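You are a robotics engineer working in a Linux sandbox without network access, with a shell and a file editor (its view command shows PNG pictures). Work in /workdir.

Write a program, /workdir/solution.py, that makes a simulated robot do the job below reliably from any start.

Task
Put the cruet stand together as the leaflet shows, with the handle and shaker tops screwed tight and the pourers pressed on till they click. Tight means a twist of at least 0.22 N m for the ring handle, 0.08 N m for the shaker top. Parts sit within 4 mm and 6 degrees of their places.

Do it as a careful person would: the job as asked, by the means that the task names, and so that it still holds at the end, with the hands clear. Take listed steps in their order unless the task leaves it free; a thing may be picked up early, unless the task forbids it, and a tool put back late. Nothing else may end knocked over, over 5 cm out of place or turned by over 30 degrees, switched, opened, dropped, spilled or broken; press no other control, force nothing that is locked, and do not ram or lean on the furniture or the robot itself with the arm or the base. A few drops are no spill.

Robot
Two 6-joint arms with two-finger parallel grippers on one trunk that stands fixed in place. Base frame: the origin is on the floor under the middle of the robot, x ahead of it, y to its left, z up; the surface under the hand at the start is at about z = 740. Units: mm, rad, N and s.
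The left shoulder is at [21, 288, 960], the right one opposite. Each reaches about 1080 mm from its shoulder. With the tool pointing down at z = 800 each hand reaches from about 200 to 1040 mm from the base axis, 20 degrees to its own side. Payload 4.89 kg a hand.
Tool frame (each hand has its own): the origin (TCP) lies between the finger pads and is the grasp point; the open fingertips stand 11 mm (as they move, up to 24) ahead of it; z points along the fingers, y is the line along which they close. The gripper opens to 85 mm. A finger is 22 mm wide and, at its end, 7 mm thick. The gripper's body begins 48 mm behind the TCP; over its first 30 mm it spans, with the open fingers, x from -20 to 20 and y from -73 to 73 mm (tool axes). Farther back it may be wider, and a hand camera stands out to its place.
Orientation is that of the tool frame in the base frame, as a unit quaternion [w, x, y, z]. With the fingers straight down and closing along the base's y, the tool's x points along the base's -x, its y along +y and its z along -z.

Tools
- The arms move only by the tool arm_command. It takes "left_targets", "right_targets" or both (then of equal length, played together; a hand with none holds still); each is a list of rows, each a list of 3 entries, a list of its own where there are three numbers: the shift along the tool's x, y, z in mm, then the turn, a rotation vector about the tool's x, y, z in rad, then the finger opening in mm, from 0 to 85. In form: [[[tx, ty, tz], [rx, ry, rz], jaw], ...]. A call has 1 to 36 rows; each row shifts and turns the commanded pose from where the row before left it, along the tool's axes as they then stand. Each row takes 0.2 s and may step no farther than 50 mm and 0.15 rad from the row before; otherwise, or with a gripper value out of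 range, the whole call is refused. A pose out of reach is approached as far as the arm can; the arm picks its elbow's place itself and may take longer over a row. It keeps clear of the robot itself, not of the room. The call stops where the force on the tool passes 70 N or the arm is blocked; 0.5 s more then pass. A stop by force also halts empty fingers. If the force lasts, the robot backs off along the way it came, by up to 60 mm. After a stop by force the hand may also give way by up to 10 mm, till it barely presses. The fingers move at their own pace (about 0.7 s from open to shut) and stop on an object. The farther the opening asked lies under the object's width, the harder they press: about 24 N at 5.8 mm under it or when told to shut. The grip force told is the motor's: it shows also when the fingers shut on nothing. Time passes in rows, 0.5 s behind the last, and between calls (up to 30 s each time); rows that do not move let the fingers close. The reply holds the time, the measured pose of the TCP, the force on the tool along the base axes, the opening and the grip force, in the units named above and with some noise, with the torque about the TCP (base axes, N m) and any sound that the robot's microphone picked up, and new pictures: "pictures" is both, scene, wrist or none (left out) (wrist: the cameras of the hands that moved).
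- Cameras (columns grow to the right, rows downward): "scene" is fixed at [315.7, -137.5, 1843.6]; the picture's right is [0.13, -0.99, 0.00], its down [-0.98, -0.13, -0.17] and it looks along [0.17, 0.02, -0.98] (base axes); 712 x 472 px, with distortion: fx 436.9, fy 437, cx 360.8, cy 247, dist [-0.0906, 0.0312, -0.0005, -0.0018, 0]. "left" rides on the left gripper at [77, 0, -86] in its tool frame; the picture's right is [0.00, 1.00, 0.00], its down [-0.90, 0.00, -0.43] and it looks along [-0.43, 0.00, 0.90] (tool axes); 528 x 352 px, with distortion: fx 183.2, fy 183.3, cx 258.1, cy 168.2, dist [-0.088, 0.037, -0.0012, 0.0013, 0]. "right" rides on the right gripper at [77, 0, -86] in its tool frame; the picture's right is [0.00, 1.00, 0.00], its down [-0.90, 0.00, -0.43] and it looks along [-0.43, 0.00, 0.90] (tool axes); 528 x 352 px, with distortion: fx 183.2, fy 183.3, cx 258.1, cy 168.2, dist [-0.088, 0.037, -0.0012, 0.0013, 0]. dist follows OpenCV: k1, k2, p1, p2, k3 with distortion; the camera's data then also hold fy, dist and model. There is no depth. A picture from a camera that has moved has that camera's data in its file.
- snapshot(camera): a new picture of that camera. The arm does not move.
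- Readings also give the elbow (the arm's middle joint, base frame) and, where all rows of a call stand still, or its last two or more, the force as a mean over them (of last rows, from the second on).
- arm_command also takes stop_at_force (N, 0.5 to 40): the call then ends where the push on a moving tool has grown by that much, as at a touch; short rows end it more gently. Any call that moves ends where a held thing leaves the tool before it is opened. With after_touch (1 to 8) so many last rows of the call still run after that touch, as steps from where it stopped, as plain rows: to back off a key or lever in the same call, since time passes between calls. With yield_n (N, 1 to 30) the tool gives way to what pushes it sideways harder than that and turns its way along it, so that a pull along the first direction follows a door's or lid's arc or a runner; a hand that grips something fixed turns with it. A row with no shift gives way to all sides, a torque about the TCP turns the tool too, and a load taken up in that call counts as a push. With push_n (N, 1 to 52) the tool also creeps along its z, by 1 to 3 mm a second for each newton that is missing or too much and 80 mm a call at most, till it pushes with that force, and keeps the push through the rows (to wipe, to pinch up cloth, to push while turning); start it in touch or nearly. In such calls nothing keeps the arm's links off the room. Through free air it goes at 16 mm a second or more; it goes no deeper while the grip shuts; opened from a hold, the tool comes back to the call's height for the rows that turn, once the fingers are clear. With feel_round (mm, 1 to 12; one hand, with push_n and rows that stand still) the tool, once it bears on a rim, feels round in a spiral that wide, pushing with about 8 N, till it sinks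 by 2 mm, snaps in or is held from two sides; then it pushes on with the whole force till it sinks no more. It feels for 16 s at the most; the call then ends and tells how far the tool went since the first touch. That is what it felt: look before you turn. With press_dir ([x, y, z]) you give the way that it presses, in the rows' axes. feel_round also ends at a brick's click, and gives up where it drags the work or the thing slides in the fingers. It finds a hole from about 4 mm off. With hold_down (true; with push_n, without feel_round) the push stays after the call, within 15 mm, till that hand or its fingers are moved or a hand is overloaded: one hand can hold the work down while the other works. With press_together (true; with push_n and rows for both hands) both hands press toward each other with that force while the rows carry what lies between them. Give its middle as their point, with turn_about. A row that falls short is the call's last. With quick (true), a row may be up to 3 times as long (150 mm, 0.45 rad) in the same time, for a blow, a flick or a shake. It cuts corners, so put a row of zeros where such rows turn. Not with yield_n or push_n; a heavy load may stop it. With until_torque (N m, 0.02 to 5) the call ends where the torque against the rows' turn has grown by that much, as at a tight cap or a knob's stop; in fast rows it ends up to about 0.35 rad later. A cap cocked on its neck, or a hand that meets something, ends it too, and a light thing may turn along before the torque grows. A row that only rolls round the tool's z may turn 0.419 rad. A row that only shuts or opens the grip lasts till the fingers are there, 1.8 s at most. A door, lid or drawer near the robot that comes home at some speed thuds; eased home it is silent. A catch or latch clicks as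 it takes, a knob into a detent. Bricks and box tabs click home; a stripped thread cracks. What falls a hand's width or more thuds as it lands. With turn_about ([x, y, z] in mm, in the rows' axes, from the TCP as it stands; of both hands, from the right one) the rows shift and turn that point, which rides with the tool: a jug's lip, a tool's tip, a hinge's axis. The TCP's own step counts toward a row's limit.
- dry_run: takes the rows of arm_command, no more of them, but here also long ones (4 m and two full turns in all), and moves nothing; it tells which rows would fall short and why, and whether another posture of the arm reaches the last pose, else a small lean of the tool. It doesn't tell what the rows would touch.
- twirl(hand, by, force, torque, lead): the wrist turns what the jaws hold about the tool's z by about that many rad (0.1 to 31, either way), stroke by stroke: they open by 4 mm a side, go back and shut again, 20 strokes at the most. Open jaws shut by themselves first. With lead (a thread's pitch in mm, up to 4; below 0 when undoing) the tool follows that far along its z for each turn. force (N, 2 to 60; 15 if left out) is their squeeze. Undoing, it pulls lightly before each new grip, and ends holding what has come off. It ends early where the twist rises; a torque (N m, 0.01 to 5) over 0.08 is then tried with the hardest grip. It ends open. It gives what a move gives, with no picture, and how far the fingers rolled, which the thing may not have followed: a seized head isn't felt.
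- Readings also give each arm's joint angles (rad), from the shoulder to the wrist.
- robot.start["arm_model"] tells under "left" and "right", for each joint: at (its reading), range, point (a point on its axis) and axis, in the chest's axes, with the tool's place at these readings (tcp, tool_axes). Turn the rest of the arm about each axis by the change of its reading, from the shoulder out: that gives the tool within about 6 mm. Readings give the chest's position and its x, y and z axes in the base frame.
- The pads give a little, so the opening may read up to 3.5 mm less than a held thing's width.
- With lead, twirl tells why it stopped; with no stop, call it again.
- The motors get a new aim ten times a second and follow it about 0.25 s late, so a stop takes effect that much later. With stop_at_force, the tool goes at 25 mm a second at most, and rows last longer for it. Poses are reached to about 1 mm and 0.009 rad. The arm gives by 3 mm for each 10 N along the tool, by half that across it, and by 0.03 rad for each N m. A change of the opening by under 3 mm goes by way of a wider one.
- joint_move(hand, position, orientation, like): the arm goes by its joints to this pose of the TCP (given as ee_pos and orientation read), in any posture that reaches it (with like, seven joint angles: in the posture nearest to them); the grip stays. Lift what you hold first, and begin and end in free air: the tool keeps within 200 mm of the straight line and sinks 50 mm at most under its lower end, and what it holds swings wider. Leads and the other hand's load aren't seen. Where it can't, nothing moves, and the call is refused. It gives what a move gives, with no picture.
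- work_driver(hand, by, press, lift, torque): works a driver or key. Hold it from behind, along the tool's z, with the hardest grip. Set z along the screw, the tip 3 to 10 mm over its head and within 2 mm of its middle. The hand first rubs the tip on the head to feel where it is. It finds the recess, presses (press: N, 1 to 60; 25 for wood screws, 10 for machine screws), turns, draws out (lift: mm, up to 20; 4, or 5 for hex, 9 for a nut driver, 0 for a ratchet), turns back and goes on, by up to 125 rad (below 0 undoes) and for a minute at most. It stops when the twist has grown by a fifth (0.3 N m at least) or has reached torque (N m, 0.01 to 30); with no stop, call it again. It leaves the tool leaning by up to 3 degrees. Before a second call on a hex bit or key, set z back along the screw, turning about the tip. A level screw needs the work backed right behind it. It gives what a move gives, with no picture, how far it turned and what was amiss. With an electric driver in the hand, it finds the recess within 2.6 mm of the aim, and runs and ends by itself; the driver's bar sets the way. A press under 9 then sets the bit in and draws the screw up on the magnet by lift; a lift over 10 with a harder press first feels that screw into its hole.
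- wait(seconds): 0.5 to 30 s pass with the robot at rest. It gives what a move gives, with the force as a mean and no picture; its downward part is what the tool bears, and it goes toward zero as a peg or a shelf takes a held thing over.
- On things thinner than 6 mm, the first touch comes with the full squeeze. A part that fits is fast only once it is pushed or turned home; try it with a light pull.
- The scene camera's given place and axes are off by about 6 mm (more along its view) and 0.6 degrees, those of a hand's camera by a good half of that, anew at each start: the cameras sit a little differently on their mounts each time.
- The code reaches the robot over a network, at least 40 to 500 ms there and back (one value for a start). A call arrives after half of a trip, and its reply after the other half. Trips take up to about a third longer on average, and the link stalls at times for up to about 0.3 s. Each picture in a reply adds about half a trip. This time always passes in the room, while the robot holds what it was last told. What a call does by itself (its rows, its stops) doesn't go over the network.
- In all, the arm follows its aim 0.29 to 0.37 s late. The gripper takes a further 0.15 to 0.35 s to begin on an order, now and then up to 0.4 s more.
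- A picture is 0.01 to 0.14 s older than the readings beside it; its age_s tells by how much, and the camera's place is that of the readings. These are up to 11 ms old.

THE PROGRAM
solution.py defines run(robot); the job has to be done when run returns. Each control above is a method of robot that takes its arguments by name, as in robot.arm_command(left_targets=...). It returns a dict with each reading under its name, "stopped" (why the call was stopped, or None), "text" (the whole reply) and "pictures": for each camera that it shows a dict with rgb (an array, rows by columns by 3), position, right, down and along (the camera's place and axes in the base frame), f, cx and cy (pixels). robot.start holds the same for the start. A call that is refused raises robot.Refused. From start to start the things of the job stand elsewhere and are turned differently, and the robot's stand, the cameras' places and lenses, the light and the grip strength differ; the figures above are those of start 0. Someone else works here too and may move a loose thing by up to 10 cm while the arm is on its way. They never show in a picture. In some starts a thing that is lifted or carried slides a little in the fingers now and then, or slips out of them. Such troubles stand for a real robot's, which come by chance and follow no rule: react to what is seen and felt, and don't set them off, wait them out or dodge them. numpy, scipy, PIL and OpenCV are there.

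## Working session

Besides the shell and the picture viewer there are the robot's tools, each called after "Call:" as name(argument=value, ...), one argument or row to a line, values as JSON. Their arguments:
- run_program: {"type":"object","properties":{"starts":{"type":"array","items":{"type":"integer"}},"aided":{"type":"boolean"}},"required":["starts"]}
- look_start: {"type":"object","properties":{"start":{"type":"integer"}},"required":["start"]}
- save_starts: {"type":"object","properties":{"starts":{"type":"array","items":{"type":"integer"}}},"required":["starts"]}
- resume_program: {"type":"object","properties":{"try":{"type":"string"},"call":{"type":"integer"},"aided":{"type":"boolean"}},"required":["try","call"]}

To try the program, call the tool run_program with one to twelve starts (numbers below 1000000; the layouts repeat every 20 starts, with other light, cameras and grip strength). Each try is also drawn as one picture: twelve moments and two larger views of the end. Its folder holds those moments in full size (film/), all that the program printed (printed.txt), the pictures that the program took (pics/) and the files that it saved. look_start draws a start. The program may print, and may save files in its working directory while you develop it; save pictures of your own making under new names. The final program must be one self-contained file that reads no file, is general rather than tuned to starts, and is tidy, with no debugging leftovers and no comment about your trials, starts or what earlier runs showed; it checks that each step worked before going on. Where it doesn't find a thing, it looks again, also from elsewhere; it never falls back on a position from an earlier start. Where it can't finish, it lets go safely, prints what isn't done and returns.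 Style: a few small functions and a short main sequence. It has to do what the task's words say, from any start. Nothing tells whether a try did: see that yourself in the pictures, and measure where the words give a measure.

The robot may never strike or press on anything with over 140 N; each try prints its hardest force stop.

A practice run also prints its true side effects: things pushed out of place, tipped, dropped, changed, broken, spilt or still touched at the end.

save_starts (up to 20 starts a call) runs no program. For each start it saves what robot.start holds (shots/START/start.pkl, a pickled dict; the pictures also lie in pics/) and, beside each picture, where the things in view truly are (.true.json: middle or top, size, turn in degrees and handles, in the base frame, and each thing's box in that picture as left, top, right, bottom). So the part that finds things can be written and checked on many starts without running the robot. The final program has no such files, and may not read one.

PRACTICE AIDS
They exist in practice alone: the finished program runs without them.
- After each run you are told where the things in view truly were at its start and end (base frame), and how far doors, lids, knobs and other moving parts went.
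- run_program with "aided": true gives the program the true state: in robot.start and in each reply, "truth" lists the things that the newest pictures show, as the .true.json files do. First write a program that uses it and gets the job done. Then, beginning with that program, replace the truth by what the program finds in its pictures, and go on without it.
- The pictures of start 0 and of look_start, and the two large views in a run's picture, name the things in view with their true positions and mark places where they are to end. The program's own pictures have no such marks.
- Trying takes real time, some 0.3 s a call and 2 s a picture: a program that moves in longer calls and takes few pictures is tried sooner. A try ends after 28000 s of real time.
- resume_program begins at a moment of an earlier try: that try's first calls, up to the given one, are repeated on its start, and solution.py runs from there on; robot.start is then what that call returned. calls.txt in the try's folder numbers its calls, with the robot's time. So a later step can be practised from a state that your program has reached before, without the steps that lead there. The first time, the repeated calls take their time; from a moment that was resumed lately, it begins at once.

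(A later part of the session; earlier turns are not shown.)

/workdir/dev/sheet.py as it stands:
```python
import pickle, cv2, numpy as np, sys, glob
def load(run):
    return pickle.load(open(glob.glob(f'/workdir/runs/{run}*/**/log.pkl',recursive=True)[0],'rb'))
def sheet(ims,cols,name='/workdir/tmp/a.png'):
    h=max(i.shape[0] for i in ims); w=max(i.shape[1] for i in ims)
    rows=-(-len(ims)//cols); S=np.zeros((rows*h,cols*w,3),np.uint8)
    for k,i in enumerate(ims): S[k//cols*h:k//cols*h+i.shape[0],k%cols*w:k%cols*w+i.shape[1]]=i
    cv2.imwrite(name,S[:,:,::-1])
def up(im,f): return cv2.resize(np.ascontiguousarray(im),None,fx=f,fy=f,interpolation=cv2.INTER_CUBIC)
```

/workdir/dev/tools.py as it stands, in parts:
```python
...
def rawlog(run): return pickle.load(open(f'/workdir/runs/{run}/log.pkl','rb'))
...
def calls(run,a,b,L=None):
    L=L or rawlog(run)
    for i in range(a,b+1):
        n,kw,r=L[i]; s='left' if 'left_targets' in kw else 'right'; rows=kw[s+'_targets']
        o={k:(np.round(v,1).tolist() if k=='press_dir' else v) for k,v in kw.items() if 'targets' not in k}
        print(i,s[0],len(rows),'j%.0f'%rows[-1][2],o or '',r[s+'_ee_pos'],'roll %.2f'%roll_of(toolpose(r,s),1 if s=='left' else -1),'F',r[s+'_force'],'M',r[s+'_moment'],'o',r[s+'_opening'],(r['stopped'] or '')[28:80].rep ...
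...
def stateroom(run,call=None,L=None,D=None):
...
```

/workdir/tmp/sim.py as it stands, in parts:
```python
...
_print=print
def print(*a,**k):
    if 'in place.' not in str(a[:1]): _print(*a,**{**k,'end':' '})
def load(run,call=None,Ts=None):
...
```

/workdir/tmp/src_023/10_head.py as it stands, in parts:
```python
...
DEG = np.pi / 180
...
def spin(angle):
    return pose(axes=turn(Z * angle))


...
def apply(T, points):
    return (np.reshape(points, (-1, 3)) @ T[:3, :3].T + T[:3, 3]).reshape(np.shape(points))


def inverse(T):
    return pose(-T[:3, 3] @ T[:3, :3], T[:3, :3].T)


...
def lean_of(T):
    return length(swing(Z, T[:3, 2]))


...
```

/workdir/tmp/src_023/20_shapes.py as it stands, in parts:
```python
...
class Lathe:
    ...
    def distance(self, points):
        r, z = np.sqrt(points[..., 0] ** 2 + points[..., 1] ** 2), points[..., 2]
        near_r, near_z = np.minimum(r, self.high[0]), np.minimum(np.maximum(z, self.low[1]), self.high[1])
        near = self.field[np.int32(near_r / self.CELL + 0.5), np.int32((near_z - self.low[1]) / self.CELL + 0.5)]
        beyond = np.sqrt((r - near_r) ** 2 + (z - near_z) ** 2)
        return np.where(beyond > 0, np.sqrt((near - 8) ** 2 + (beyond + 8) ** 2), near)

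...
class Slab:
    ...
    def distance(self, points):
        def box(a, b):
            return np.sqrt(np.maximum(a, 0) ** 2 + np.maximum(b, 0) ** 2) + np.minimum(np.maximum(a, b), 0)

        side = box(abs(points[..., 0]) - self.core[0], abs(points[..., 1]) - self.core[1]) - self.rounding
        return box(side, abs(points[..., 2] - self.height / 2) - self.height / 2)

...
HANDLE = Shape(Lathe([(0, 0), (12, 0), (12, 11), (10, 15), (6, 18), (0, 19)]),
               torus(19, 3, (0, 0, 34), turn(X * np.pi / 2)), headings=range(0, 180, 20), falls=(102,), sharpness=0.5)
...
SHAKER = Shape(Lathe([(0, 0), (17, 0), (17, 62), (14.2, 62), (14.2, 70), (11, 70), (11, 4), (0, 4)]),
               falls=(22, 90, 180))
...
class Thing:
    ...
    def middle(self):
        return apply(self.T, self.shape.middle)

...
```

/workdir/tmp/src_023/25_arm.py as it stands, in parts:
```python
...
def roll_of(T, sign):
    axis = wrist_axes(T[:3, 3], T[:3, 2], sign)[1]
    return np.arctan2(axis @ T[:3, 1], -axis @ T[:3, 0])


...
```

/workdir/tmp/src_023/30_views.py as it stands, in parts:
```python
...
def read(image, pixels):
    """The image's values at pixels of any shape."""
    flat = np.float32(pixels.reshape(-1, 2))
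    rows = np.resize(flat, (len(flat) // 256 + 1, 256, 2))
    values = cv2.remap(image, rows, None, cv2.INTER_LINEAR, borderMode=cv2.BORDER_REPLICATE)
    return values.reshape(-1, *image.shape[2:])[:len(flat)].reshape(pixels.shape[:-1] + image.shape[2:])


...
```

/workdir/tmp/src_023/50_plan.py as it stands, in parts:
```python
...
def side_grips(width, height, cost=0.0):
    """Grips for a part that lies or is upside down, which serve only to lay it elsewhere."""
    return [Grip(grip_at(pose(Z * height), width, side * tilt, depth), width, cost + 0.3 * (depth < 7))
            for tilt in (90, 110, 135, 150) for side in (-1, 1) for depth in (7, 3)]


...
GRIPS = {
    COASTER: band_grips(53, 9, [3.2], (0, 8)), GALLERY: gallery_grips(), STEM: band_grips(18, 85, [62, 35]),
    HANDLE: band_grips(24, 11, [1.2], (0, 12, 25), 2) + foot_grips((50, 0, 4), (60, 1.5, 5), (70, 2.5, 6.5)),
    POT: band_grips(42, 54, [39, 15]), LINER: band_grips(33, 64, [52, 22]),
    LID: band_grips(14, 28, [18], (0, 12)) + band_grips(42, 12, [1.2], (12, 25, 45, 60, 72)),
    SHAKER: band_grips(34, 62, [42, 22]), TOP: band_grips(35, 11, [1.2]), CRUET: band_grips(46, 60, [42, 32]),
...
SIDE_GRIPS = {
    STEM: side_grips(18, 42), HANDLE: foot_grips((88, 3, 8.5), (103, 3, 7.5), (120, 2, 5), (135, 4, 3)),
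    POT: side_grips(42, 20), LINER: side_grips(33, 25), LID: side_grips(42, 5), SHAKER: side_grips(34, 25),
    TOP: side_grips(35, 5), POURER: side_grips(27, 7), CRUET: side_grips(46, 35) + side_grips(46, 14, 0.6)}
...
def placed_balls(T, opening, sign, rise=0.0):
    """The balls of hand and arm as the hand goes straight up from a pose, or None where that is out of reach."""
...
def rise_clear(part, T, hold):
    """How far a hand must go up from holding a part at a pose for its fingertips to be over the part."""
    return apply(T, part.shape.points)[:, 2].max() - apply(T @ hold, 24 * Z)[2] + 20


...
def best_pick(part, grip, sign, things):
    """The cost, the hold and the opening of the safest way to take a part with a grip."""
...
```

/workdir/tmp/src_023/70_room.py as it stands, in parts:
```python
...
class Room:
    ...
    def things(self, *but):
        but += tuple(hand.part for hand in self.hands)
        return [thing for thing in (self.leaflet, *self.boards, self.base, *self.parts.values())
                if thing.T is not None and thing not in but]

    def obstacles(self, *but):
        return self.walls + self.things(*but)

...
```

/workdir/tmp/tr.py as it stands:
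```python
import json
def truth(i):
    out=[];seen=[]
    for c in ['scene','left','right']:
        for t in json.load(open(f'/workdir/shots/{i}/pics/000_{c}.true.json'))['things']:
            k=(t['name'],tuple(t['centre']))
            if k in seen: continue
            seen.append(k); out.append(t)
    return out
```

```bash
cd /workdir; sed -i 's/> 2300/> 5000/' dev/dbg.py; cat tmp/sim.py; cat tmp/tr.sh; ls runs/023_start14 runs/023_start14/film; tail -30 runs/023_start14/debug.txt | cut -c1-260
```

```text
exec(open('/workdir/dev/tools.py').read())
class Fake:
    Refused=KeyError
    def __init__(s,start): s.start=start; s.T={k:toolpose(start,k) for k in ('left','right')}; s.n=0; s.rows=0; s.pics=0; s.open={'left':85,'right':85}
    def arm_command(s,**kw):
        side='left' if 'left_targets' in kw else 'right'; s.n+=1; s.pics+='pictures' in kw
        for sh,ro,jaw in kw[side+'_targets']:
            assert length(np.array(sh))<=50 and length(np.array(ro))<=(.15 if ro[0] or ro[1] else .41),(sh,ro); s.rows+=1
            s.T[side]=s.T[side]@pose(sh,turn(ro)); s.open[side]=jaw if jaw else W[0]
        if 'push_n' not in kw and 'stop_at_force' not in kw and arm_balls(s.T[side],1 if side=='left' else -1) is None: print('   unreachable',s.T[side][:3,3])
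        r=dict(stopped='asked' if 'until_torque' in kw else None,text='heard: snap',pictures={side:s.start['pictures'][side]})
        for k in s.T:
            q=Rotation.from_matrix(s.T[k][:3,:3]).as_quat(); r.update({k+'_ee_pos':s.T[k][:3,3].copy(),k+'_orientation':[q[3],*q[:3]],k+'_opening':s.open[k],k+'_moment':[0,0,.4],k+'_force':[0,0,0]})
        return r
W=[0]
Hand.view=lambda s:(s.pause(pictures='wrist'),None)[1]
Room.confirm=Room.review=Room.make_sure=Room.seen_in_place=lambda *a:True; Room.find=lambda *a,**k:True
merit=lambda *a,**k:(1,100); fit=lambda sh,T,*a,**k:T; check_hold=lambda *a:None
_pu=pick_up
def pick_up(room,part,plan):
    W[0]=plan.grip.width; T=part.T@plan.hold; tilt=np.degrees(np.arccos(np.clip(-plan.hold[2,2],-1,1)))
    if tilt>30 or lean_of(part.T)>.15: print(' %s(%.0f) %s t%.0f;'%(part.name,lean_of(part.T)/DEG,plan.hand.side[0],tilt),end='')
    return _pu(room,part,plan)
_rg=close_on
def close_on(hand,w,j=0): W[0]=w; _rg(hand,w,j)
_fr=free_rolls
def free_rolls(*a):
    r=_fr(*a)
    if r[1]-r[0]<1.5: print(' range %.0f'%np.degrees(r[1]-r[0]),end='')
    return r
_print=print
def print(*a,**k):
    if 'in place.' not in str(a[:1]): _print(*a,**{**k,'end':' '})
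def load(run,call=None,Ts=None):
    S=dump(run)['states']; st=S[call or min(S)]; rob=Fake(rawlog(run)[0][2]); room=Room(rob)
    global find_table,find_leaflet
    find_table=lambda v:np.array(st['area']); find_leaflet=lambda v,p: np.array(Ts.pop() if Ts and len(Ts)>19 else st['leaflet'][0])
    room.walls=[Thing("trunk", Shape(Slab((380, 380, 1600), 150)), T=np.eye(4))]; room.map_out([],None)
    for t,T in zip((room.base,*room.boards,*room.parts.values()),Ts or st['T']): t.T=None if T is None else np.array(T)
    for p,s in zip(room.parts.values(),st['seated']): p.seated=p.tight=s
    for h in room.hands: h.move(pose([420, h.sign * 400, 1090], DOWN))
    room.use(room.hands[1]); return rob,room
def dry(rob,room):
    t0=time.time()
    try: assemble(room)
    except Trouble as e: print('GAVE UP',e)
    _print('|',rob.n,'calls',rob.pics,'pics %.0f s; cpu %.0f'%(rob.rows*.2,time.time()-t0),flush=True)
if __name__=='__main__':
  for run in sys.argv[1].split(','):
    rob,room=load(run,None,pickle.load(open(f'tmp/T_{run}.pkl','rb')) if os.path.exists(f'tmp/T_{run}.pkl') else None); print('==',run)
    dry(rob,room)
#!/bin/bash
# tr.sh RUN FROM TO
awk -v a=$2 -v b=$3 '{n=substr($1,2)+0; if(n>=a&&n<=b) print}' runs/$1/debug.txt | grep -v "is in place\|rolls\|\] -- " | sed 's/ [0-9]*s\]/]/; s/, /,/g; s/\.0\([],]\)/\1/g' | cut -c1-${4:-170}
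runs/023_start14:
calls.txt
debug.txt
dump.pkl
film
film.png
log.pkl
pics
printed.txt
solution.py

runs/023_start14/film:
00_0s.png
01_26s.png
02_47s.png
03_73s.png
04_134s.png
05_157s.png
06_208s.png
07_249s.png
08_318s.png
09_401s.png
10_476s.png
11_584s.png
[127 335s]   confirm base True [647.0, 190.9, 816.5] lean 0.0 merit [[0.88, 407.0], [0.84, 412.0]] err [0.0, -0.1, 0.5] tilt 0
[127 335s]   stand gallery off [0.0, 0.0, 0.0]  err [0.3, -0.0, 0.0] tilt 0
[127 335s] The gallery is in place.
[127 335s] -- stem 
[127 335s] pick stem [737.1, 377.3, 791.5] lean 0 left tilt 0 w18/34
[131 350s]   confirm stem True [737.5, 377.6, 791.5] lean 0.0 merit [[1.07, 95.0], [1.13, 96.0]] err [0.5, 0.6, 0.5] tilt 0
[135 358s]   picked True opening 17.6
[139 366s]   before err [0.1, -0.4, -0.3] tilt 0 lean 0.0
[144 386s]   lowered [0.0, 0.1, 0.1] F [0.6, 0.5, 0.1]
[150 402s]   confirm base True [647.3, 190.5, 816.5] lean 0.0 merit [[0.92, 318.0], [0.96, 328.0]] err [0.3, -0.5, 0.5] tilt 0
[150 402s]   stand stem off [0.0, -0.0, 0.0]  err [0.6, -0.4, 0.5] tilt 0
[150 402s] The stem is in place.
[150 402s] -- ring handle 
[150 402s] Trouble: no hand can get at the ring handle.
[159 434s]   find True [('ring handle', ([758.0, 321.0, 768.0], 0))]
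[163 451s]   confirm base True [647.3, 191.2, 816.5] lean 0.0 merit [[0.98, 309.0], [0.88, 322.0]] err [0.3, 0.2, 0.5] tilt 0
[163 451s] -- ring handle 
[163 451s] Trouble: no hand can get at the ring handle.
[172 477s]   find True [('ring handle', ([757.0, 321.0, 768.0], 0))]
[172 477s] find cpu 21
[176 510s]   confirm base True [647.2, 191.2, 816.5] lean 0.0 merit [[0.95, 312.0], [0.91, 327.0]] err [0.2, 0.2, 0.5] tilt 0
[176 510s] -- ring handle 
[176 510s] Trouble: no hand can get at the ring handle.
[185 536s]   find True [('ring handle', ([757.0, 321.0, 768.0], 0))]
[185 536s] find cpu 22
[189 570s]   confirm base True [647.5, 190.9, 816.5] lean 0.0 merit [[0.95, 317.0], [0.94, 316.0]] err [0.5, -0.1, 0.5] tilt 0
[189 570s] -- ring handle 
[189 570s] Trouble: no hand can get at the ring handle.
[189 570s] Giving up: no hand can get at the ring handle. Not done: ring handle, pot, liner, lid, salt shaker, pepper shaker, salt top, pepper top, green cruet, red cruet, green pourer, red pourer
[193 584s] real 1108 s, cpu 206 s, 194 calls
```

View /workdir/runs/023_start14/film/11_584s.png

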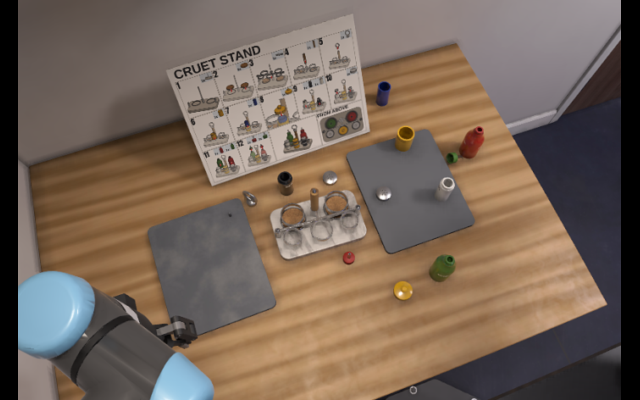

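```bash
cd /workdir; cat > tmp/q1.py <<'E'
__name__='x'
exec(open('tmp/sim.py').read())
rob,room=load('023_start14',150)
for t in room.things(): _print(t.name,t.middle.round(0),round(lean_of(t.T)/DEG), round(np.degrees(np.arctan2(t.T[1,0],t.T[0,0]))))
_print(room.area, room.leaflet.T)
p=room.parts['ring handle']
for g in GRIPS[HANDLE]:
  for h in room.hands:
    c=best_pick(p,g,h.sign,room.obstacles(p))
    _print(h.side,round(g.cost,2),np.degrees(np.arccos(-g.T[2,2])).round(),c[0],c[2])
E
python3 tmp/q1.py
```

```text
leaflet [962. 195. 843.] 60 -88
board [635. 455. 744.] 0 2
board [666. -50. 744.] 0 0
base [647. 191. 816.] 0 -92
left coaster [674. 242. 764.] 0 -92
right coaster [670. 138. 764.] 0 -92
gallery [645. 191. 793.] 0 -92
stem [672. 190. 840.] 0 -92
ring handle [757. 321. 768.] 0 40
pot [781. -82. 776.] 0 0
liner [926. -86. 772.] 0 0
lid [437.  64. 754.] 0 0
salt shaker [ 620. -114.  784.] 0 0
pepper shaker [762. 231. 775.] 0 0
salt top [754. 123. 747.] 0 0
pepper top [668.  18. 756.] 0 0
green cruet [450. -31. 791.] 0 0
red cruet [ 714. -236.  791.] 0 0
green pourer [ 704. -194.  751.] 107 1
red pourer [548. 151. 760.] 0 0
[[ 250. -365.]
 [1040.  825.]] [[  0.04   0.5   -0.86 833.82]
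 [ -1.     0.02  -0.03 190.35]
 [  0.     0.86   0.5  740.  ]
 [  0.     0.     0.     1.  ]]
left 1.24 25.0 inf None
right 1.24 25.0 inf None
left 0.88 12.0 inf None
right 0.88 12.0 inf None
left 0.51 0.0 inf None
right 0.51 0.0 inf None
left 0.88 12.0 inf None
right 0.88 12.0 inf None
left 1.24 25.0 inf None
right 1.24 25.0 inf None
left 1.5 50.0 inf None
right 1.5 50.0 inf None
left 2.25 50.0 inf None
right 2.25 50.0 inf None
left 1.5 50.0 inf None
right 1.5 50.0 inf None
left 2.25 50.0 inf None
right 2.25 50.0 inf None
left 1.5 60.0 inf None
right 1.5 60.0 inf None
left 2.25 60.0 inf None
right 2.25 60.0 inf None
left 1.5 60.0 inf None
right 1.5 60.0 inf None
left 2.25 60.0 inf None
right 2.25 60.0 inf None
left 1.5 70.0 inf None
right 1.5 70.0 inf None
left 2.25 70.0 inf None
right 2.25 70.0 inf None
left 1.5 70.0 inf None
right 1.5 70.0 inf None
left 2.25 70.0 inf None
right 2.25 70.0 inf None
```

```bash
cd /workdir; cat >> tmp/q1.py <<'E'
def why(T,opening,sign,things,rise):
    b=placed_balls(T,opening,sign,rise)
    if b is None: return 'unreach roll %.2f'%roll_of(T,sign)
    out=[]
    for t in things:
        g=t.distance(b[:,:3])-b[:,3]
        if g.min()<3: i=g.argmin(); out.append((t.name,round(g.min(),1),apply(inverse(T),b[i,:3]).round().tolist(),b[i,3]))
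    return out
for g in GRIPS[HANDLE][:7]:
  for h in room.hands:
    for a in (0,np.pi):
      hold=spin(a)@g.T; T=p.T@hold
      _print(h.side,np.degrees(np.arccos(-g.T[2,2])).round(),a>0,why(T,33,h.sign,room.obstacles(),rise_clear(p,p.T,hold)))
E
python3 tmp/q1.py | tail -28
```

```text
left 25.0 False [('table', np.float64(2.1), [8.0, 20.0, 20.0], np.float64(3.6)), ('board', np.float64(0.0), [-8.0, 20.0, 20.0], np.float64(3.6)), ('pepper shaker', np.float64(0.4), [7.0, -52.0, -58.0], np.float64(9.0))]
left 25.0 True [('table', np.float64(2.1), [8.0, 20.0, 20.0], np.float64(3.6)), ('leaflet', np.float64(-6.0), [83.0, 0.0, -100.0], np.float64(23.0)), ('board', np.float64(-1.3), [8.0, -20.0, 16.0], np.float64(3.6))]
right 25.0 False unreach roll -0.01
right 25.0 True unreach roll 3.13
left 12.0 False [('table', np.float64(1.7), [8.0, 20.0, 20.0], np.float64(3.6)), ('board', np.float64(-2.3), [-8.0, 20.0, 20.0], np.float64(3.6))]
left 12.0 True [('table', np.float64(1.7), [8.0, 20.0, 20.0], np.float64(3.6)), ('board', np.float64(-1.7), [8.0, -20.0, 16.0], np.float64(3.6))]
right 12.0 False unreach roll -0.01
right 12.0 True unreach roll 3.13
left 0.0 False [('table', np.float64(1.2), [-8.0, 20.0, 20.0], np.float64(3.6)), ('board', np.float64(-1.9), [-8.0, 20.0, 20.0], np.float64(3.6))]
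left 0.0 True [('table', np.float64(1.2), [-8.0, 20.0, 20.0], np.float64(3.6)), ('board', np.float64(-1.9), [8.0, -20.0, 20.0], np.float64(3.6))]
right 0.0 False unreach roll -0.01
right 0.0 True unreach roll 3.13
left 12.0 False [('table', np.float64(1.7), [-8.0, 20.0, 20.0], np.float64(3.6)), ('board', np.float64(-1.7), [-8.0, 20.0, 16.0], np.float64(3.6))]
left 12.0 True [('table', np.float64(1.7), [-8.0, 20.0, 20.0], np.float64(3.6)), ('board', np.float64(-2.3), [8.0, -20.0, 20.0], np.float64(3.6))]
right 12.0 False unreach roll -0.01
right 12.0 True unreach roll 3.13
left 25.0 False [('table', np.float64(2.1), [-8.0, 20.0, 20.0], np.float64(3.6)), ('board', np.float64(-1.3), [-8.0, 20.0, 16.0], np.float64(3.6))]
left 25.0 True [('table', np.float64(2.1), [-8.0, 20.0, 20.0], np.float64(3.6)), ('board', np.float64(0.0), [8.0, -20.0, 20.0], np.float64(3.6)), ('pepper shaker', np.float64(0.4), [-7.0, 52.0, -58.0], np.float64(9.0))]
right 25.0 False unreach roll -0.01
right 25.0 True unreach roll 3.13
left 50.0 False [('table', np.float64(-10.0), [8.0, 20.0, 20.0], np.float64(3.6)), ('leaflet', np.float64(-31.1), [83.0, 0.0, -100.0], np.float64(23.0)), ('board', np.float64(2.9), [-8.0, -20.0, 20.0], np.float64(3.6)), ('ring handle', np.float64(-4.9), [-24.0, 20.0, -2.0], np.float64(3.6)), ('pepper shaker', np.float64(-12.0), [7.0, 49.0, -50.0], np.float64(9.0))]
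left 50.0 True [('table', np.float64(-10.0), [8.0, 20.0, 20.0], np.float64(3.6)), ('board', np.float64(-18.6), [83.0, 0.0, -100.0], np.float64(23.0)), ('ring handle', np.float64(-5.0), [-24.0, 20.0, -2.0], np.float64(3.6))]
right 50.0 False unreach roll -1.89
right 50.0 True unreach roll 1.85
left 50.0 False [('table', np.float64(-8.1), [8.0, 20.0, 20.0], np.float64(3.6)), ('leaflet', np.float64(-31.3), [83.0, 0.0, -100.0], np.float64(23.0)), ('ring handle', np.float64(-5.2), [-24.0, 20.0, 2.0], np.float64(3.6)), ('pepper shaker', np.float64(-11.8), [6.0, 45.0, -78.0], np.float64(10.0))]
left 50.0 True [('table', np.float64(-8.1), [8.0, 20.0, 20.0], np.float64(3.6)), ('board', np.float64(-16.7), [83.0, 0.0, -100.0], np.float64(23.0)), ('ring handle', np.float64(-5.2), [-24.0, 20.0, 2.0], np.float64(3.6))]
right 50.0 False unreach roll -1.90
right 50.0 True unreach roll 1.85
```

```bash
cd /workdir; cat runs/023_start13/printed.txt | cut -c1-200; grep -n "pepper shaker" runs/023_start13/debug.txt | cut -c1-200 | head -50
```

```text
[76] The right coaster is not where it was seen; looking for it.
[263] The liner has slid in the fingers.
[341] Trouble: the right hand was stopped: stopped in row 5 (right hand): the held thing left the tool; the commanded pose is now the measured one.
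[364] Trouble: the right hand was stopped: stopped in row 3 (right hand): the held thing left the tool; the commanded pose is now the measured one.
[377] Trouble: no hand can get at the pepper shaker.
[416] Trouble: no hand can get at the pepper shaker.
[455] Trouble: no hand can get at the pepper shaker.
[494] Trouble: no hand can get at the pepper shaker.
[494] Giving up: no hand can get at the pepper shaker. Not done: pepper shaker, salt top, pepper top, green cruet, red cruet, green pourer, red pourer
[498] real 2229 s, cpu 457 s, 499 calls
1:[41 82s]   find True [('base', ([732.0, 121.0, 816.0], 0)), ('board', ([669.0, 398.0, 744.0], 0)), ('board', ([716.0, -150.0, 744.0], 0)), ('left coaster', ([687.0, 347.0, 754.0], 0)), ('right coast
103:[332 952s] -- pepper shaker 
104:[332 952s] pick pepper shaker [873.4, -279.8, 775.0] lean 0 right tilt 0 w34/50
105:[336 976s]   confirm pepper shaker True [872.7, -279.4, 775.0] lean 0.0 merit [[0.91, 142.0], [0.98, 141.0]] err [-0.3, 0.6, 0.0] tilt 0
107:[350 1009s]   find True [('pepper shaker', ([874.0, -271.0, 775.0], 0))]
110:[354 1024s] -- pepper shaker 
111:[354 1024s] pick pepper shaker [873.6, -271.1, 775.0] lean 0 right tilt 25 w34/50
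112:[358 1051s]   confirm pepper shaker True [874.2, -271.3, 775.0] lean 0.0 merit [[1.02, 142.0], [1.01, 137.0]] err [0.2, -0.3, 0.0] tilt 0
115:[373 1085s]   find True [('pepper shaker', ([1064.0, -116.0, 762.0], 90))]
118:[377 1108s] -- pepper shaker 
119:[377 1108s] Trouble: no hand can get at the pepper shaker.
120:[386 1138s]   find False [('pepper shaker', ([1064.0, -116.0, 762.0], 90))]
121:[412 1230s]   find True [('pepper shaker', ([1068.0, -111.0, 758.0], 88))]
125:[416 1273s] -- pepper shaker 
126:[416 1273s] Trouble: no hand can get at the pepper shaker.
127:[425 1306s]   find False [('pepper shaker', ([1068.0, -111.0, 758.0], 88))]
128:[451 1397s]   find True [('pepper shaker', ([1069.0, -111.0, 758.0], 92))]
132:[455 1440s] -- pepper shaker 
133:[455 1440s] Trouble: no hand can get at the pepper shaker.
134:[464 1474s]   find False [('pepper shaker', ([1069.0, -111.0, 758.0], 92))]
135:[490 1565s]   find True [('pepper shaker', ([1069.0, -111.0, 757.0], 90))]
139:[494 1608s] -- pepper shaker 
140:[494 1608s] Trouble: no hand can get at the pepper shaker.
141:[494 1608s] Giving up: no hand can get at the pepper shaker. Not done: pepper shaker, salt top, pepper top, green cruet, red cruet, green pourer, red pourer
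```

View /workdir/runs/023_start13/film.png

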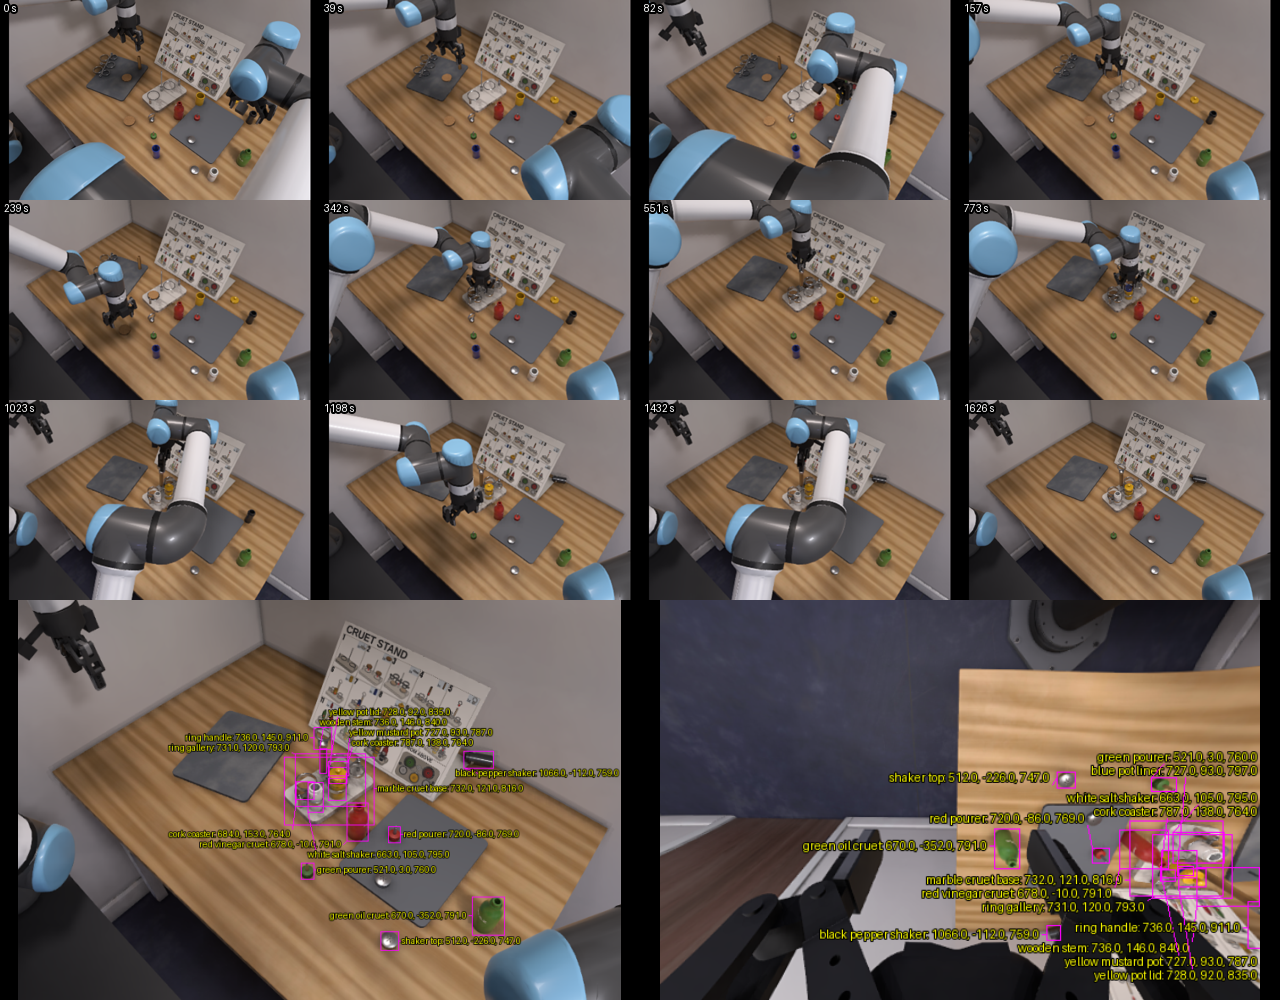

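```bash
cd /workdir; cat > tmp/q2.py <<'E'
exec(open('dev/tools.py').read())
run='023_start13'; L=rawlog(run)
calls(run,337,343,L); calls(run,359,366,L)
print(L[341][2]['text'][:900]); print(L[364][2]['text'][:1200])
room=stateroom(run,377,L); print(room.area, room.leaflet.T, room.parts['pepper shaker'].T)
E
python3 tmp/q2.py; grep -h "left the" runs/0{18,19,20,21,22,23}*/debug.txt | cut -c1-120 | wc -l;  grep -B4 "left the" runs/0{18,19,20,21,22,23}*/debug.txt | grep "pick \|left the\|picked" | sed 's/runs.//; s/.debug.txt//' | cut -c1-130
```

```text
337 r 1 j50  [872.6, -279.5, 854.2] roll 0.01 F [1.0, -0.5, 0.2] M [0.03, -0.01, 0.01] o 50.6 
338 r 13 j50 {'stop_at_force': 8} [870.8, -279.7, 805.2] roll 0.01 F [0.5, -0.3, 1.2] M [-0.03, 0.0, 0.01] o 50.6 
339 r 1 j50  [873.0, -279.1, 805.6] roll 0.01 F [-1.1, 0.7, -0.5] M [0.0, 0.01, -0.03] o 50.6 
340 r 2 j0  [872.9, -279.3, 805.7] roll 0.01 F [0.6, -0.6, -0.3] M [0.02, 0.04, -0.03] o 33.5 
341 r 5 j0  [873.0, -279.6, 854.8] roll 0.01 F [-0.2, 0.0, -0.4] M [0.01, -0.01, 0.04] o 0.2 ): the held thing left the tool;  
342 r 1 j0  [873.0, -279.6, 854.7] roll 0.01 F [-0.9, -0.3, 0.4] M [-0.01, -0.03, -0.01] o 0.2 
343 r 2 j9  [873.0, -279.6, 854.7] roll 0.01 F [-0.5, -0.2, -0.3] M [0.01, 0.01, -0.01] o 10.1 
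359 r 1 j50  [867.7, -272.5, 851.9] roll -0.25 F [0.6, -0.3, 0.1] M [0.01, -0.03, -0.03] o 50.6 
360 r 12 j50 {'stop_at_force': 8} [869.3, -270.5, 806.7] roll -0.25 F [0.4, 0.0, 0.2] M [-0.03, -0.01, -0.05] o 50.6 
361 r 1 j50  [868.2, -272.5, 806.9] roll -0.25 F [0.4, 0.4, -1.1] M [-0.03, 0.02, 0.01] o 50.6 
362 r 2 j0  [868.2, -272.6, 807.0] roll -0.25 F [0.6, -0.4, 0.5] M [0.05, -0.01, 0.01] o 33.7 
363 r 4 j0  [867.4, -273.8, 851.7] roll -0.25 F [0.5, -0.3, -0.7] M [0.05, 0.04, 0.03] o 34.0 
364 r 19 j0  [868.2, -274.5, 865.4] roll -0.25 F [-0.4, -1.7, -1.1] M [0.03, 0.01, 0.03] o 0.0 ): the held thing left the tool;  
365 r 1 j0  [867.5, -273.5, 864.6] roll -0.25 F [0.0, 1.1, -0.1] M [-0.01, -0.01, -0.02] o 0.0 
366 r 2 j9  [867.6, -273.5, 864.6] roll -0.25 F [-0.3, -0.7, -0.3] M [0.02, -0.02, 0.0] o 9.8 
time: 985.6
left_ee_pos: [424.6, 495.3, 1091.9]
left_orientation: [-0.001, -0.003, 1.0, 0.0]
left_force: [0.1, -0.1, -0.3]
left_moment: [0.0, 0.01, 0.0]
left_opening: 85.3
left_finger_force: 0.0
left_joint angles: [-0.571, -0.344, 0.0, 1.981, 1.635, 1.573, -0.565]
left_elbow: [-58.4, 336.5, 1361.5]
right_ee_pos: [873.0, -279.6, 854.8]
right_orientation: [0.001, 0.0, 1.0, 0.0]
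right_force: [-0.2, 0.0, -0.4]
right_moment: [0.01, -0.01, 0.04]
right_opening: 0.2
right_finger_force: 34.8
right_joint angles: [0.009, 0.927, 0.0, 0.949, 1.878, 1.571, 0.007]
right_elbow: [400.5, -411.8, 1214.1]
right joints allow a turn about the tool's z of: [2.967, -2.967]
chest position: [-0.0, 0.1, 959.9]
chest axes: [[1.0, 0.0, 0.0], [0.0, 1.0, 0.0], [0.0, 0.0, 1.0]]
stopped in row 5 (right hand): the held thing left the tool; the commanded pose is now the measured one
time: 1061.8
left_ee_pos: [425.2, 494.9, 1091.7]
left_orientation: [-0.001, -0.003, 1.0, 0.0]
left_force: [-0.8, 0.7, 0.3]
left_moment: [0.0, -0.01, 0.01]
left_opening: 85.3
left_finger_force: 0.0
left_joint angles: [-0.571, -0.344, 0.0, 1.981, 1.635, 1.573, -0.565]
left_elbow: [-58.4, 336.5, 1361.5]
right_ee_pos: [868.2, -274.5, 865.4]
right_orientation: [0.216, -0.125, 0.968, 0.028]
right_force: [-0.4, -1.7, -1.1]
right_moment: [0.03, 0.01, 0.03]
right_opening: 0.0
right_finger_force: 35.0
right_joint angles: [-0.021, 0.761, 0.0, 1.417, 2.602, 1.454, -0.251]
right_elbow: [350.3, -418.0, 1270.1]
right joints allow a turn about the tool's z of: [3.316, -2.793]
chest position: [0.3, -0.1, 959.9]
chest axes: [[1.0, -0.0001, -0.0003], [0.0001, 1.0, 0.0003], [0.0003, -0.0003, 1.0]]
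stopped in row 3 (right hand): the held thing left the tool; the commanded pose is now the measured one
[[ 300. -465.]
 [1090.  725.]] [[ -0.01   0.5   -0.87 871.52]
 [ -1.    -0.01   0.01 115.53]
 [  0.     0.87   0.5  740.  ]
 [  0.     0.     0.     1.  ]] [[  -0.9     0.     -0.43 1079.33]
 [  -0.43    0.      0.9  -147.23]
 [   0.      1.     -0.    761.88]
 [   0.      0.      0.      1.  ]]
19
018_start0-[105 257s] pick gallery [603.9, 288.2, 757.1] lean 3 left tilt 0 w34/50 cost 1.2
018_start0:[118 284s] Trouble: the left hand was stopped: stopped in row 3 (left hand): the held thing left the tool; the commande
019_start3-[501 1430s] pick green cruet [687.6, 210.9, 791.0] lean 0 left tilt 0 w46/62 cost 1.5
019_start3-[511 1465s]   picked True opening 46.1
019_start3:[512 1468s] Trouble: the left hand was stopped: stopped in row 8 (left hand): the held thing left the tool; the command
019_start3-[594 1740s] pick green pourer [888.3, -40.9, 760.0] lean 0 right tilt 25 w27/43 cost 2.9
019_start3-[604 1774s]   picked True opening 0.0
019_start3:[605 1775s] Trouble: the right hand was stopped: stopped in row 1 (right hand): the held thing left the tool; the comma
019_start9-[254 726s] pick liner [675.0, 5.0, 772.0] lean 0 right tilt 12 w33/49 cost 1.8
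019_start9-[262 754s]   picked True opening 32.8
019_start9:[263 756s] Trouble: the right hand was stopped: stopped in row 8 (right hand): the held thing left the tool; the comman
020_start10-[202 588s] pick ring handle [851.9, 171.0, 768.0] lean 0 left tilt 0 w24/40
020_start10-[210 614s]   picked True opening 0.0
020_start10:[211 615s] Trouble: the left hand was stopped: stopped in row 1 (left hand): the held thing left the tool; the command
020_start4-[127 354s]   picked True opening 34.7
020_start4:[133 373s] Trouble: the left hand was stopped: stopped in row 5 (left hand): the held thing left the tool; the commande
020_start4-[303 896s] pick liner [665.7, -352.5, 781.0] lean 0 right tilt 12 w33/49
020_start4-[312 919s]   picked True opening 0.1
020_start4:[313 920s] Trouble: the right hand was stopped: stopped in row 1 (right hand): the held thing left the tool; the comman
020_start4-[547 1529s] pick green cruet [832.8, -451.9, 791.0] lean 0 right tilt 12 w46/62
020_start4:[556 1564s] Trouble: the right hand was stopped: stopped in row 7 (right hand): the held thing left the tool; the comma
020_start8-[112 320s] pick gallery [651.6, 365.6, 754.0] lean 0 left tilt 12 w34/50
020_start8-[119 341s]   picked True opening 34.7
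020_start8:[120 344s] Trouble: the left hand was stopped: stopped in row 11 (left hand): the held thing left the tool; the command
021_start4-[538 1508s] pick red cruet [420.0, 5.0, 791.0] lean 0 left tilt 12 w46/62
021_start4:[546 1535s] Trouble: the left hand was stopped: stopped in row 7 (left hand): the held thing left the tool; the command
022_start10-[273 763s] pick pot [480.0, 75.0, 767.0] lean 0 left tilt 12 w42/58
022_start10-[285 799s]   picked True opening 41.5
022_start10:[286 801s] Trouble: the left hand was stopped: stopped in row 8 (left hand): the held thing left the tool; the command
022_start10-[299 843s] pick pot [436.7, 10.3, 762.3] lean 87 left tilt 25 w42/58
022_start10-[312 887s]   picked True opening 41.5
022_start10:[313 889s] Trouble: the left hand was stopped: stopped in row 8 (left hand): the held thing left the tool; the command
022_start15-[108 316s] pick gallery [552.8, 424.6, 754.0] lean 0 left tilt 0 w34/50
022_start15-[116 340s]   picked True opening 34.3
022_start15:[117 344s] Trouble: the left hand was stopped: stopped in row 15 (left hand): the held thing left the tool; the comman
023_start10-[273 767s] pick pot [480.0, 75.0, 767.0] lean 0 left tilt 12 w42/58
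023_start10:[284 803s] Trouble: the left hand was stopped: stopped in row 3 (left hand): the held thing left the tool; the command
023_start10-[606 1786s] pick red cruet [885.8, -10.8, 800.0] lean 0 left tilt 12 w46/62
023_start10:[617 1833s] Trouble: the left hand was stopped: stopped in row 7 (left hand): the held thing left the tool; the comman
023_start13-[332 952s] pick pepper shaker [873.4, -279.8, 775.0] lean 0 right tilt 0 w34/50
023_start13:[341 986s] Trouble: the right hand was stopped: stopped in row 5 (right hand): the held thing left the tool; the comma
023_start13-[354 1024s] pick pepper shaker [873.6, -271.1, 775.0] lean 0 right tilt 25 w34/50
023_start13-[363 1061s]   picked True opening 34.0
023_start13:[364 1062s] Trouble: the right hand was stopped: stopped in row 3 (right hand): the held thing left the tool; the comm
023_start17-[245 785s] pick liner [805.8, 73.0, 772.0] lean 0 left tilt 12 w33/49
023_start17-[253 808s]   picked True opening 0.1
023_start17:[254 809s] Trouble: the left hand was stopped: stopped in row 1 (left hand): the held thing left the tool; the command
023_start17-[267 848s] pick liner [804.1, 71.3, 772.0] lean 0 left tilt 25 w33/49
023_start17-[274 882s]   picked True opening 32.4
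023_start17:[275 884s] Trouble: the left hand was stopped: stopped in row 8 (left hand): the held thing left the tool; the command
```

```bash
cd /workdir; cat > tmp/q1.py <<'E'
__name__='x'
exec(open('tmp/sim.py').read())
rob,room=load('023_start13',494)
p=room.parts['pepper shaker']; p.T[2,3]=757; p.T[:2,3]+=[-3,-1]
_print(p.middle)
def why(T,opening,sign,things,rise):
    b=placed_balls(T,opening,sign,rise)
    if b is None: return 'unreach roll %.2f'%roll_of(T,sign)
    out=[]
    for t in things:
        g=t.distance(b[:,:3])-b[:,3]
        if g.min()<.3: i=g.argmin(); out.append((t.name,float(round(g.min(),1)),apply(inverse(T),b[i,:3]).round().tolist()))
    return out
res=[]
for gi,g in enumerate(GRIPS[SHAKER]+SIDE_GRIPS[SHAKER]+side_grips(34,50)):
  for h in room.hands:
    for a in np.arange(24)*np.pi/12:
      hold=spin(a)@g.T; T=p.T@hold
      if T[2,2]<-.3:
        w=why(T,43,h.sign,room.obstacles(),rise_clear(p,p.T,hold))
        if not isinstance(w,str): res.append((min([x[1] for x in w]+[1]),gi,h.side,np.degrees(np.arccos(-g.T[2,2])).round(),T[:3,2].round(2),w))
for r in sorted(res,key=lambda r:-r[0])[:12]: _print(r)
_print(len(res))
E
python3 tmp/q1.py
```

```text
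[1066.05 -112.11  757.05]
(-3.5, 35, 'right', np.float64(90.0), array([ 0.62,  0.32, -0.71]), [('table', -3.5, [8.0, 25.0, 19.0]), ('pepper shaker', -1.8, [-8.0, 15.0, 9.0])])
(-6.3, 34, 'right', np.float64(90.0), array([ 0.62,  0.32, -0.71]), [('table', -6.3, [8.0, 25.0, 19.0]), ('leaflet', -0.3, [-50.0, -82.0, -158.0]), ('pepper shaker', -3.8, [-8.0, 15.0, 9.0])])
(-9.2, 55, 'right', np.float64(110.0), array([ 0.56,  0.68, -0.47]), [('table', -9.2, [7.0, 45.0, -29.0]), ('leaflet', -0.5, [-20.0, -85.0, -14.0]), ('board', -1.2, [-30.0, 95.0, -242.0]), ('pepper shaker', -6.6, [6.0, 13.0, 12.0]), ('green cruet', -7.6, [-73.0, 146.0, -470.0])])
(-9.2, 57, 'right', np.float64(110.0), array([ 0.56,  0.68, -0.47]), [('table', -9.2, [-7.0, -46.0, -29.0]), ('leaflet', -0.5, [20.0, 85.0, -14.0]), ('board', -1.2, [30.0, -95.0, -242.0]), ('pepper shaker', -6.6, [-6.0, -13.0, 12.0]), ('green cruet', -7.6, [73.0, -146.0, -470.0])])
(-16.6, 51, 'right', np.float64(90.0), array([ 0.62,  0.32, -0.71]), [('table', -3.4, [8.0, 25.0, 19.0]), ('leaflet', -16.6, [-43.0, -46.0, -144.0]), ('pepper shaker', -1.8, [-8.0, 15.0, 9.0])])
(-17.3, 50, 'right', np.float64(90.0), array([ 0.62,  0.32, -0.71]), [('table', -6.3, [8.0, 25.0, 19.0]), ('leaflet', -17.3, [-43.0, -46.0, -144.0]), ('pepper shaker', -3.8, [-8.0, 15.0, 9.0])])
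(-20.3, 17, 'right', np.float64(72.0), array([ 0.87,  0.1 , -0.48]), [('table', -11.3, [-8.0, 25.0, 19.0]), ('leaflet', -20.3, [-50.0, -13.0, -88.0]), ('board', -14.1, [-15.0, 99.0, -242.0]), ('pepper shaker', -6.6, [10.0, 13.0, 12.0]), ('green cruet', -15.3, [125.0, 122.0, -365.0])])
(-20.3, 18, 'right', np.float64(72.0), array([ 0.87,  0.1 , -0.48]), [('table', -9.4, [-8.0, 25.0, 19.0]), ('leaflet', -20.3, [-32.0, -53.0, -138.0]), ('board', -12.2, [-15.0, 99.0, -242.0]), ('pepper shaker', -6.4, [-6.0, 13.0, 12.0]), ('green cruet', -16.7, [125.0, 120.0, -365.0])])
(-23.6, 35, 'right', np.float64(90.0), array([ 0.77,  0.4 , -0.5 ]), [('table', -7.7, [8.0, 25.0, 19.0]), ('board', -2.1, [-21.0, 98.0, -242.0]), ('pepper shaker', -5.6, [-8.0, 1.0, 5.0]), ('green cruet', -23.6, [57.0, 124.0, -410.0])])
(-23.8, 37, 'right', np.float64(90.0), array([ 0.62,  0.32, -0.71]), [('table', -3.5, [-8.0, -25.0, 19.0]), ('leaflet', -23.8, [83.0, 30.0, -130.0]), ('pepper shaker', -1.8, [-8.0, -15.0, 9.0])])
(-24.9, 34, 'right', np.float64(90.0), array([ 0.77,  0.4 , -0.5 ]), [('table', -9.7, [8.0, 25.0, 19.0]), ('board', -4.1, [-21.0, 98.0, -242.0]), ('pepper shaker', -6.1, [-8.0, 13.0, 12.0]), ('green cruet', -24.9, [57.0, 126.0, -410.0])])
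(-24.9, 36, 'right', np.float64(90.0), array([ 0.77,  0.4 , -0.5 ]), [('table', -9.7, [-8.0, -25.0, 19.0]), ('leaflet', -23.6, [83.0, 48.0, -128.0]), ('board', -4.1, [21.0, -98.0, -242.0]), ('pepper shaker', -6.1, [-8.0, -13.0, 12.0]), ('green cruet', -24.9, [-57.0, -126.0, -410.0])])
38
```

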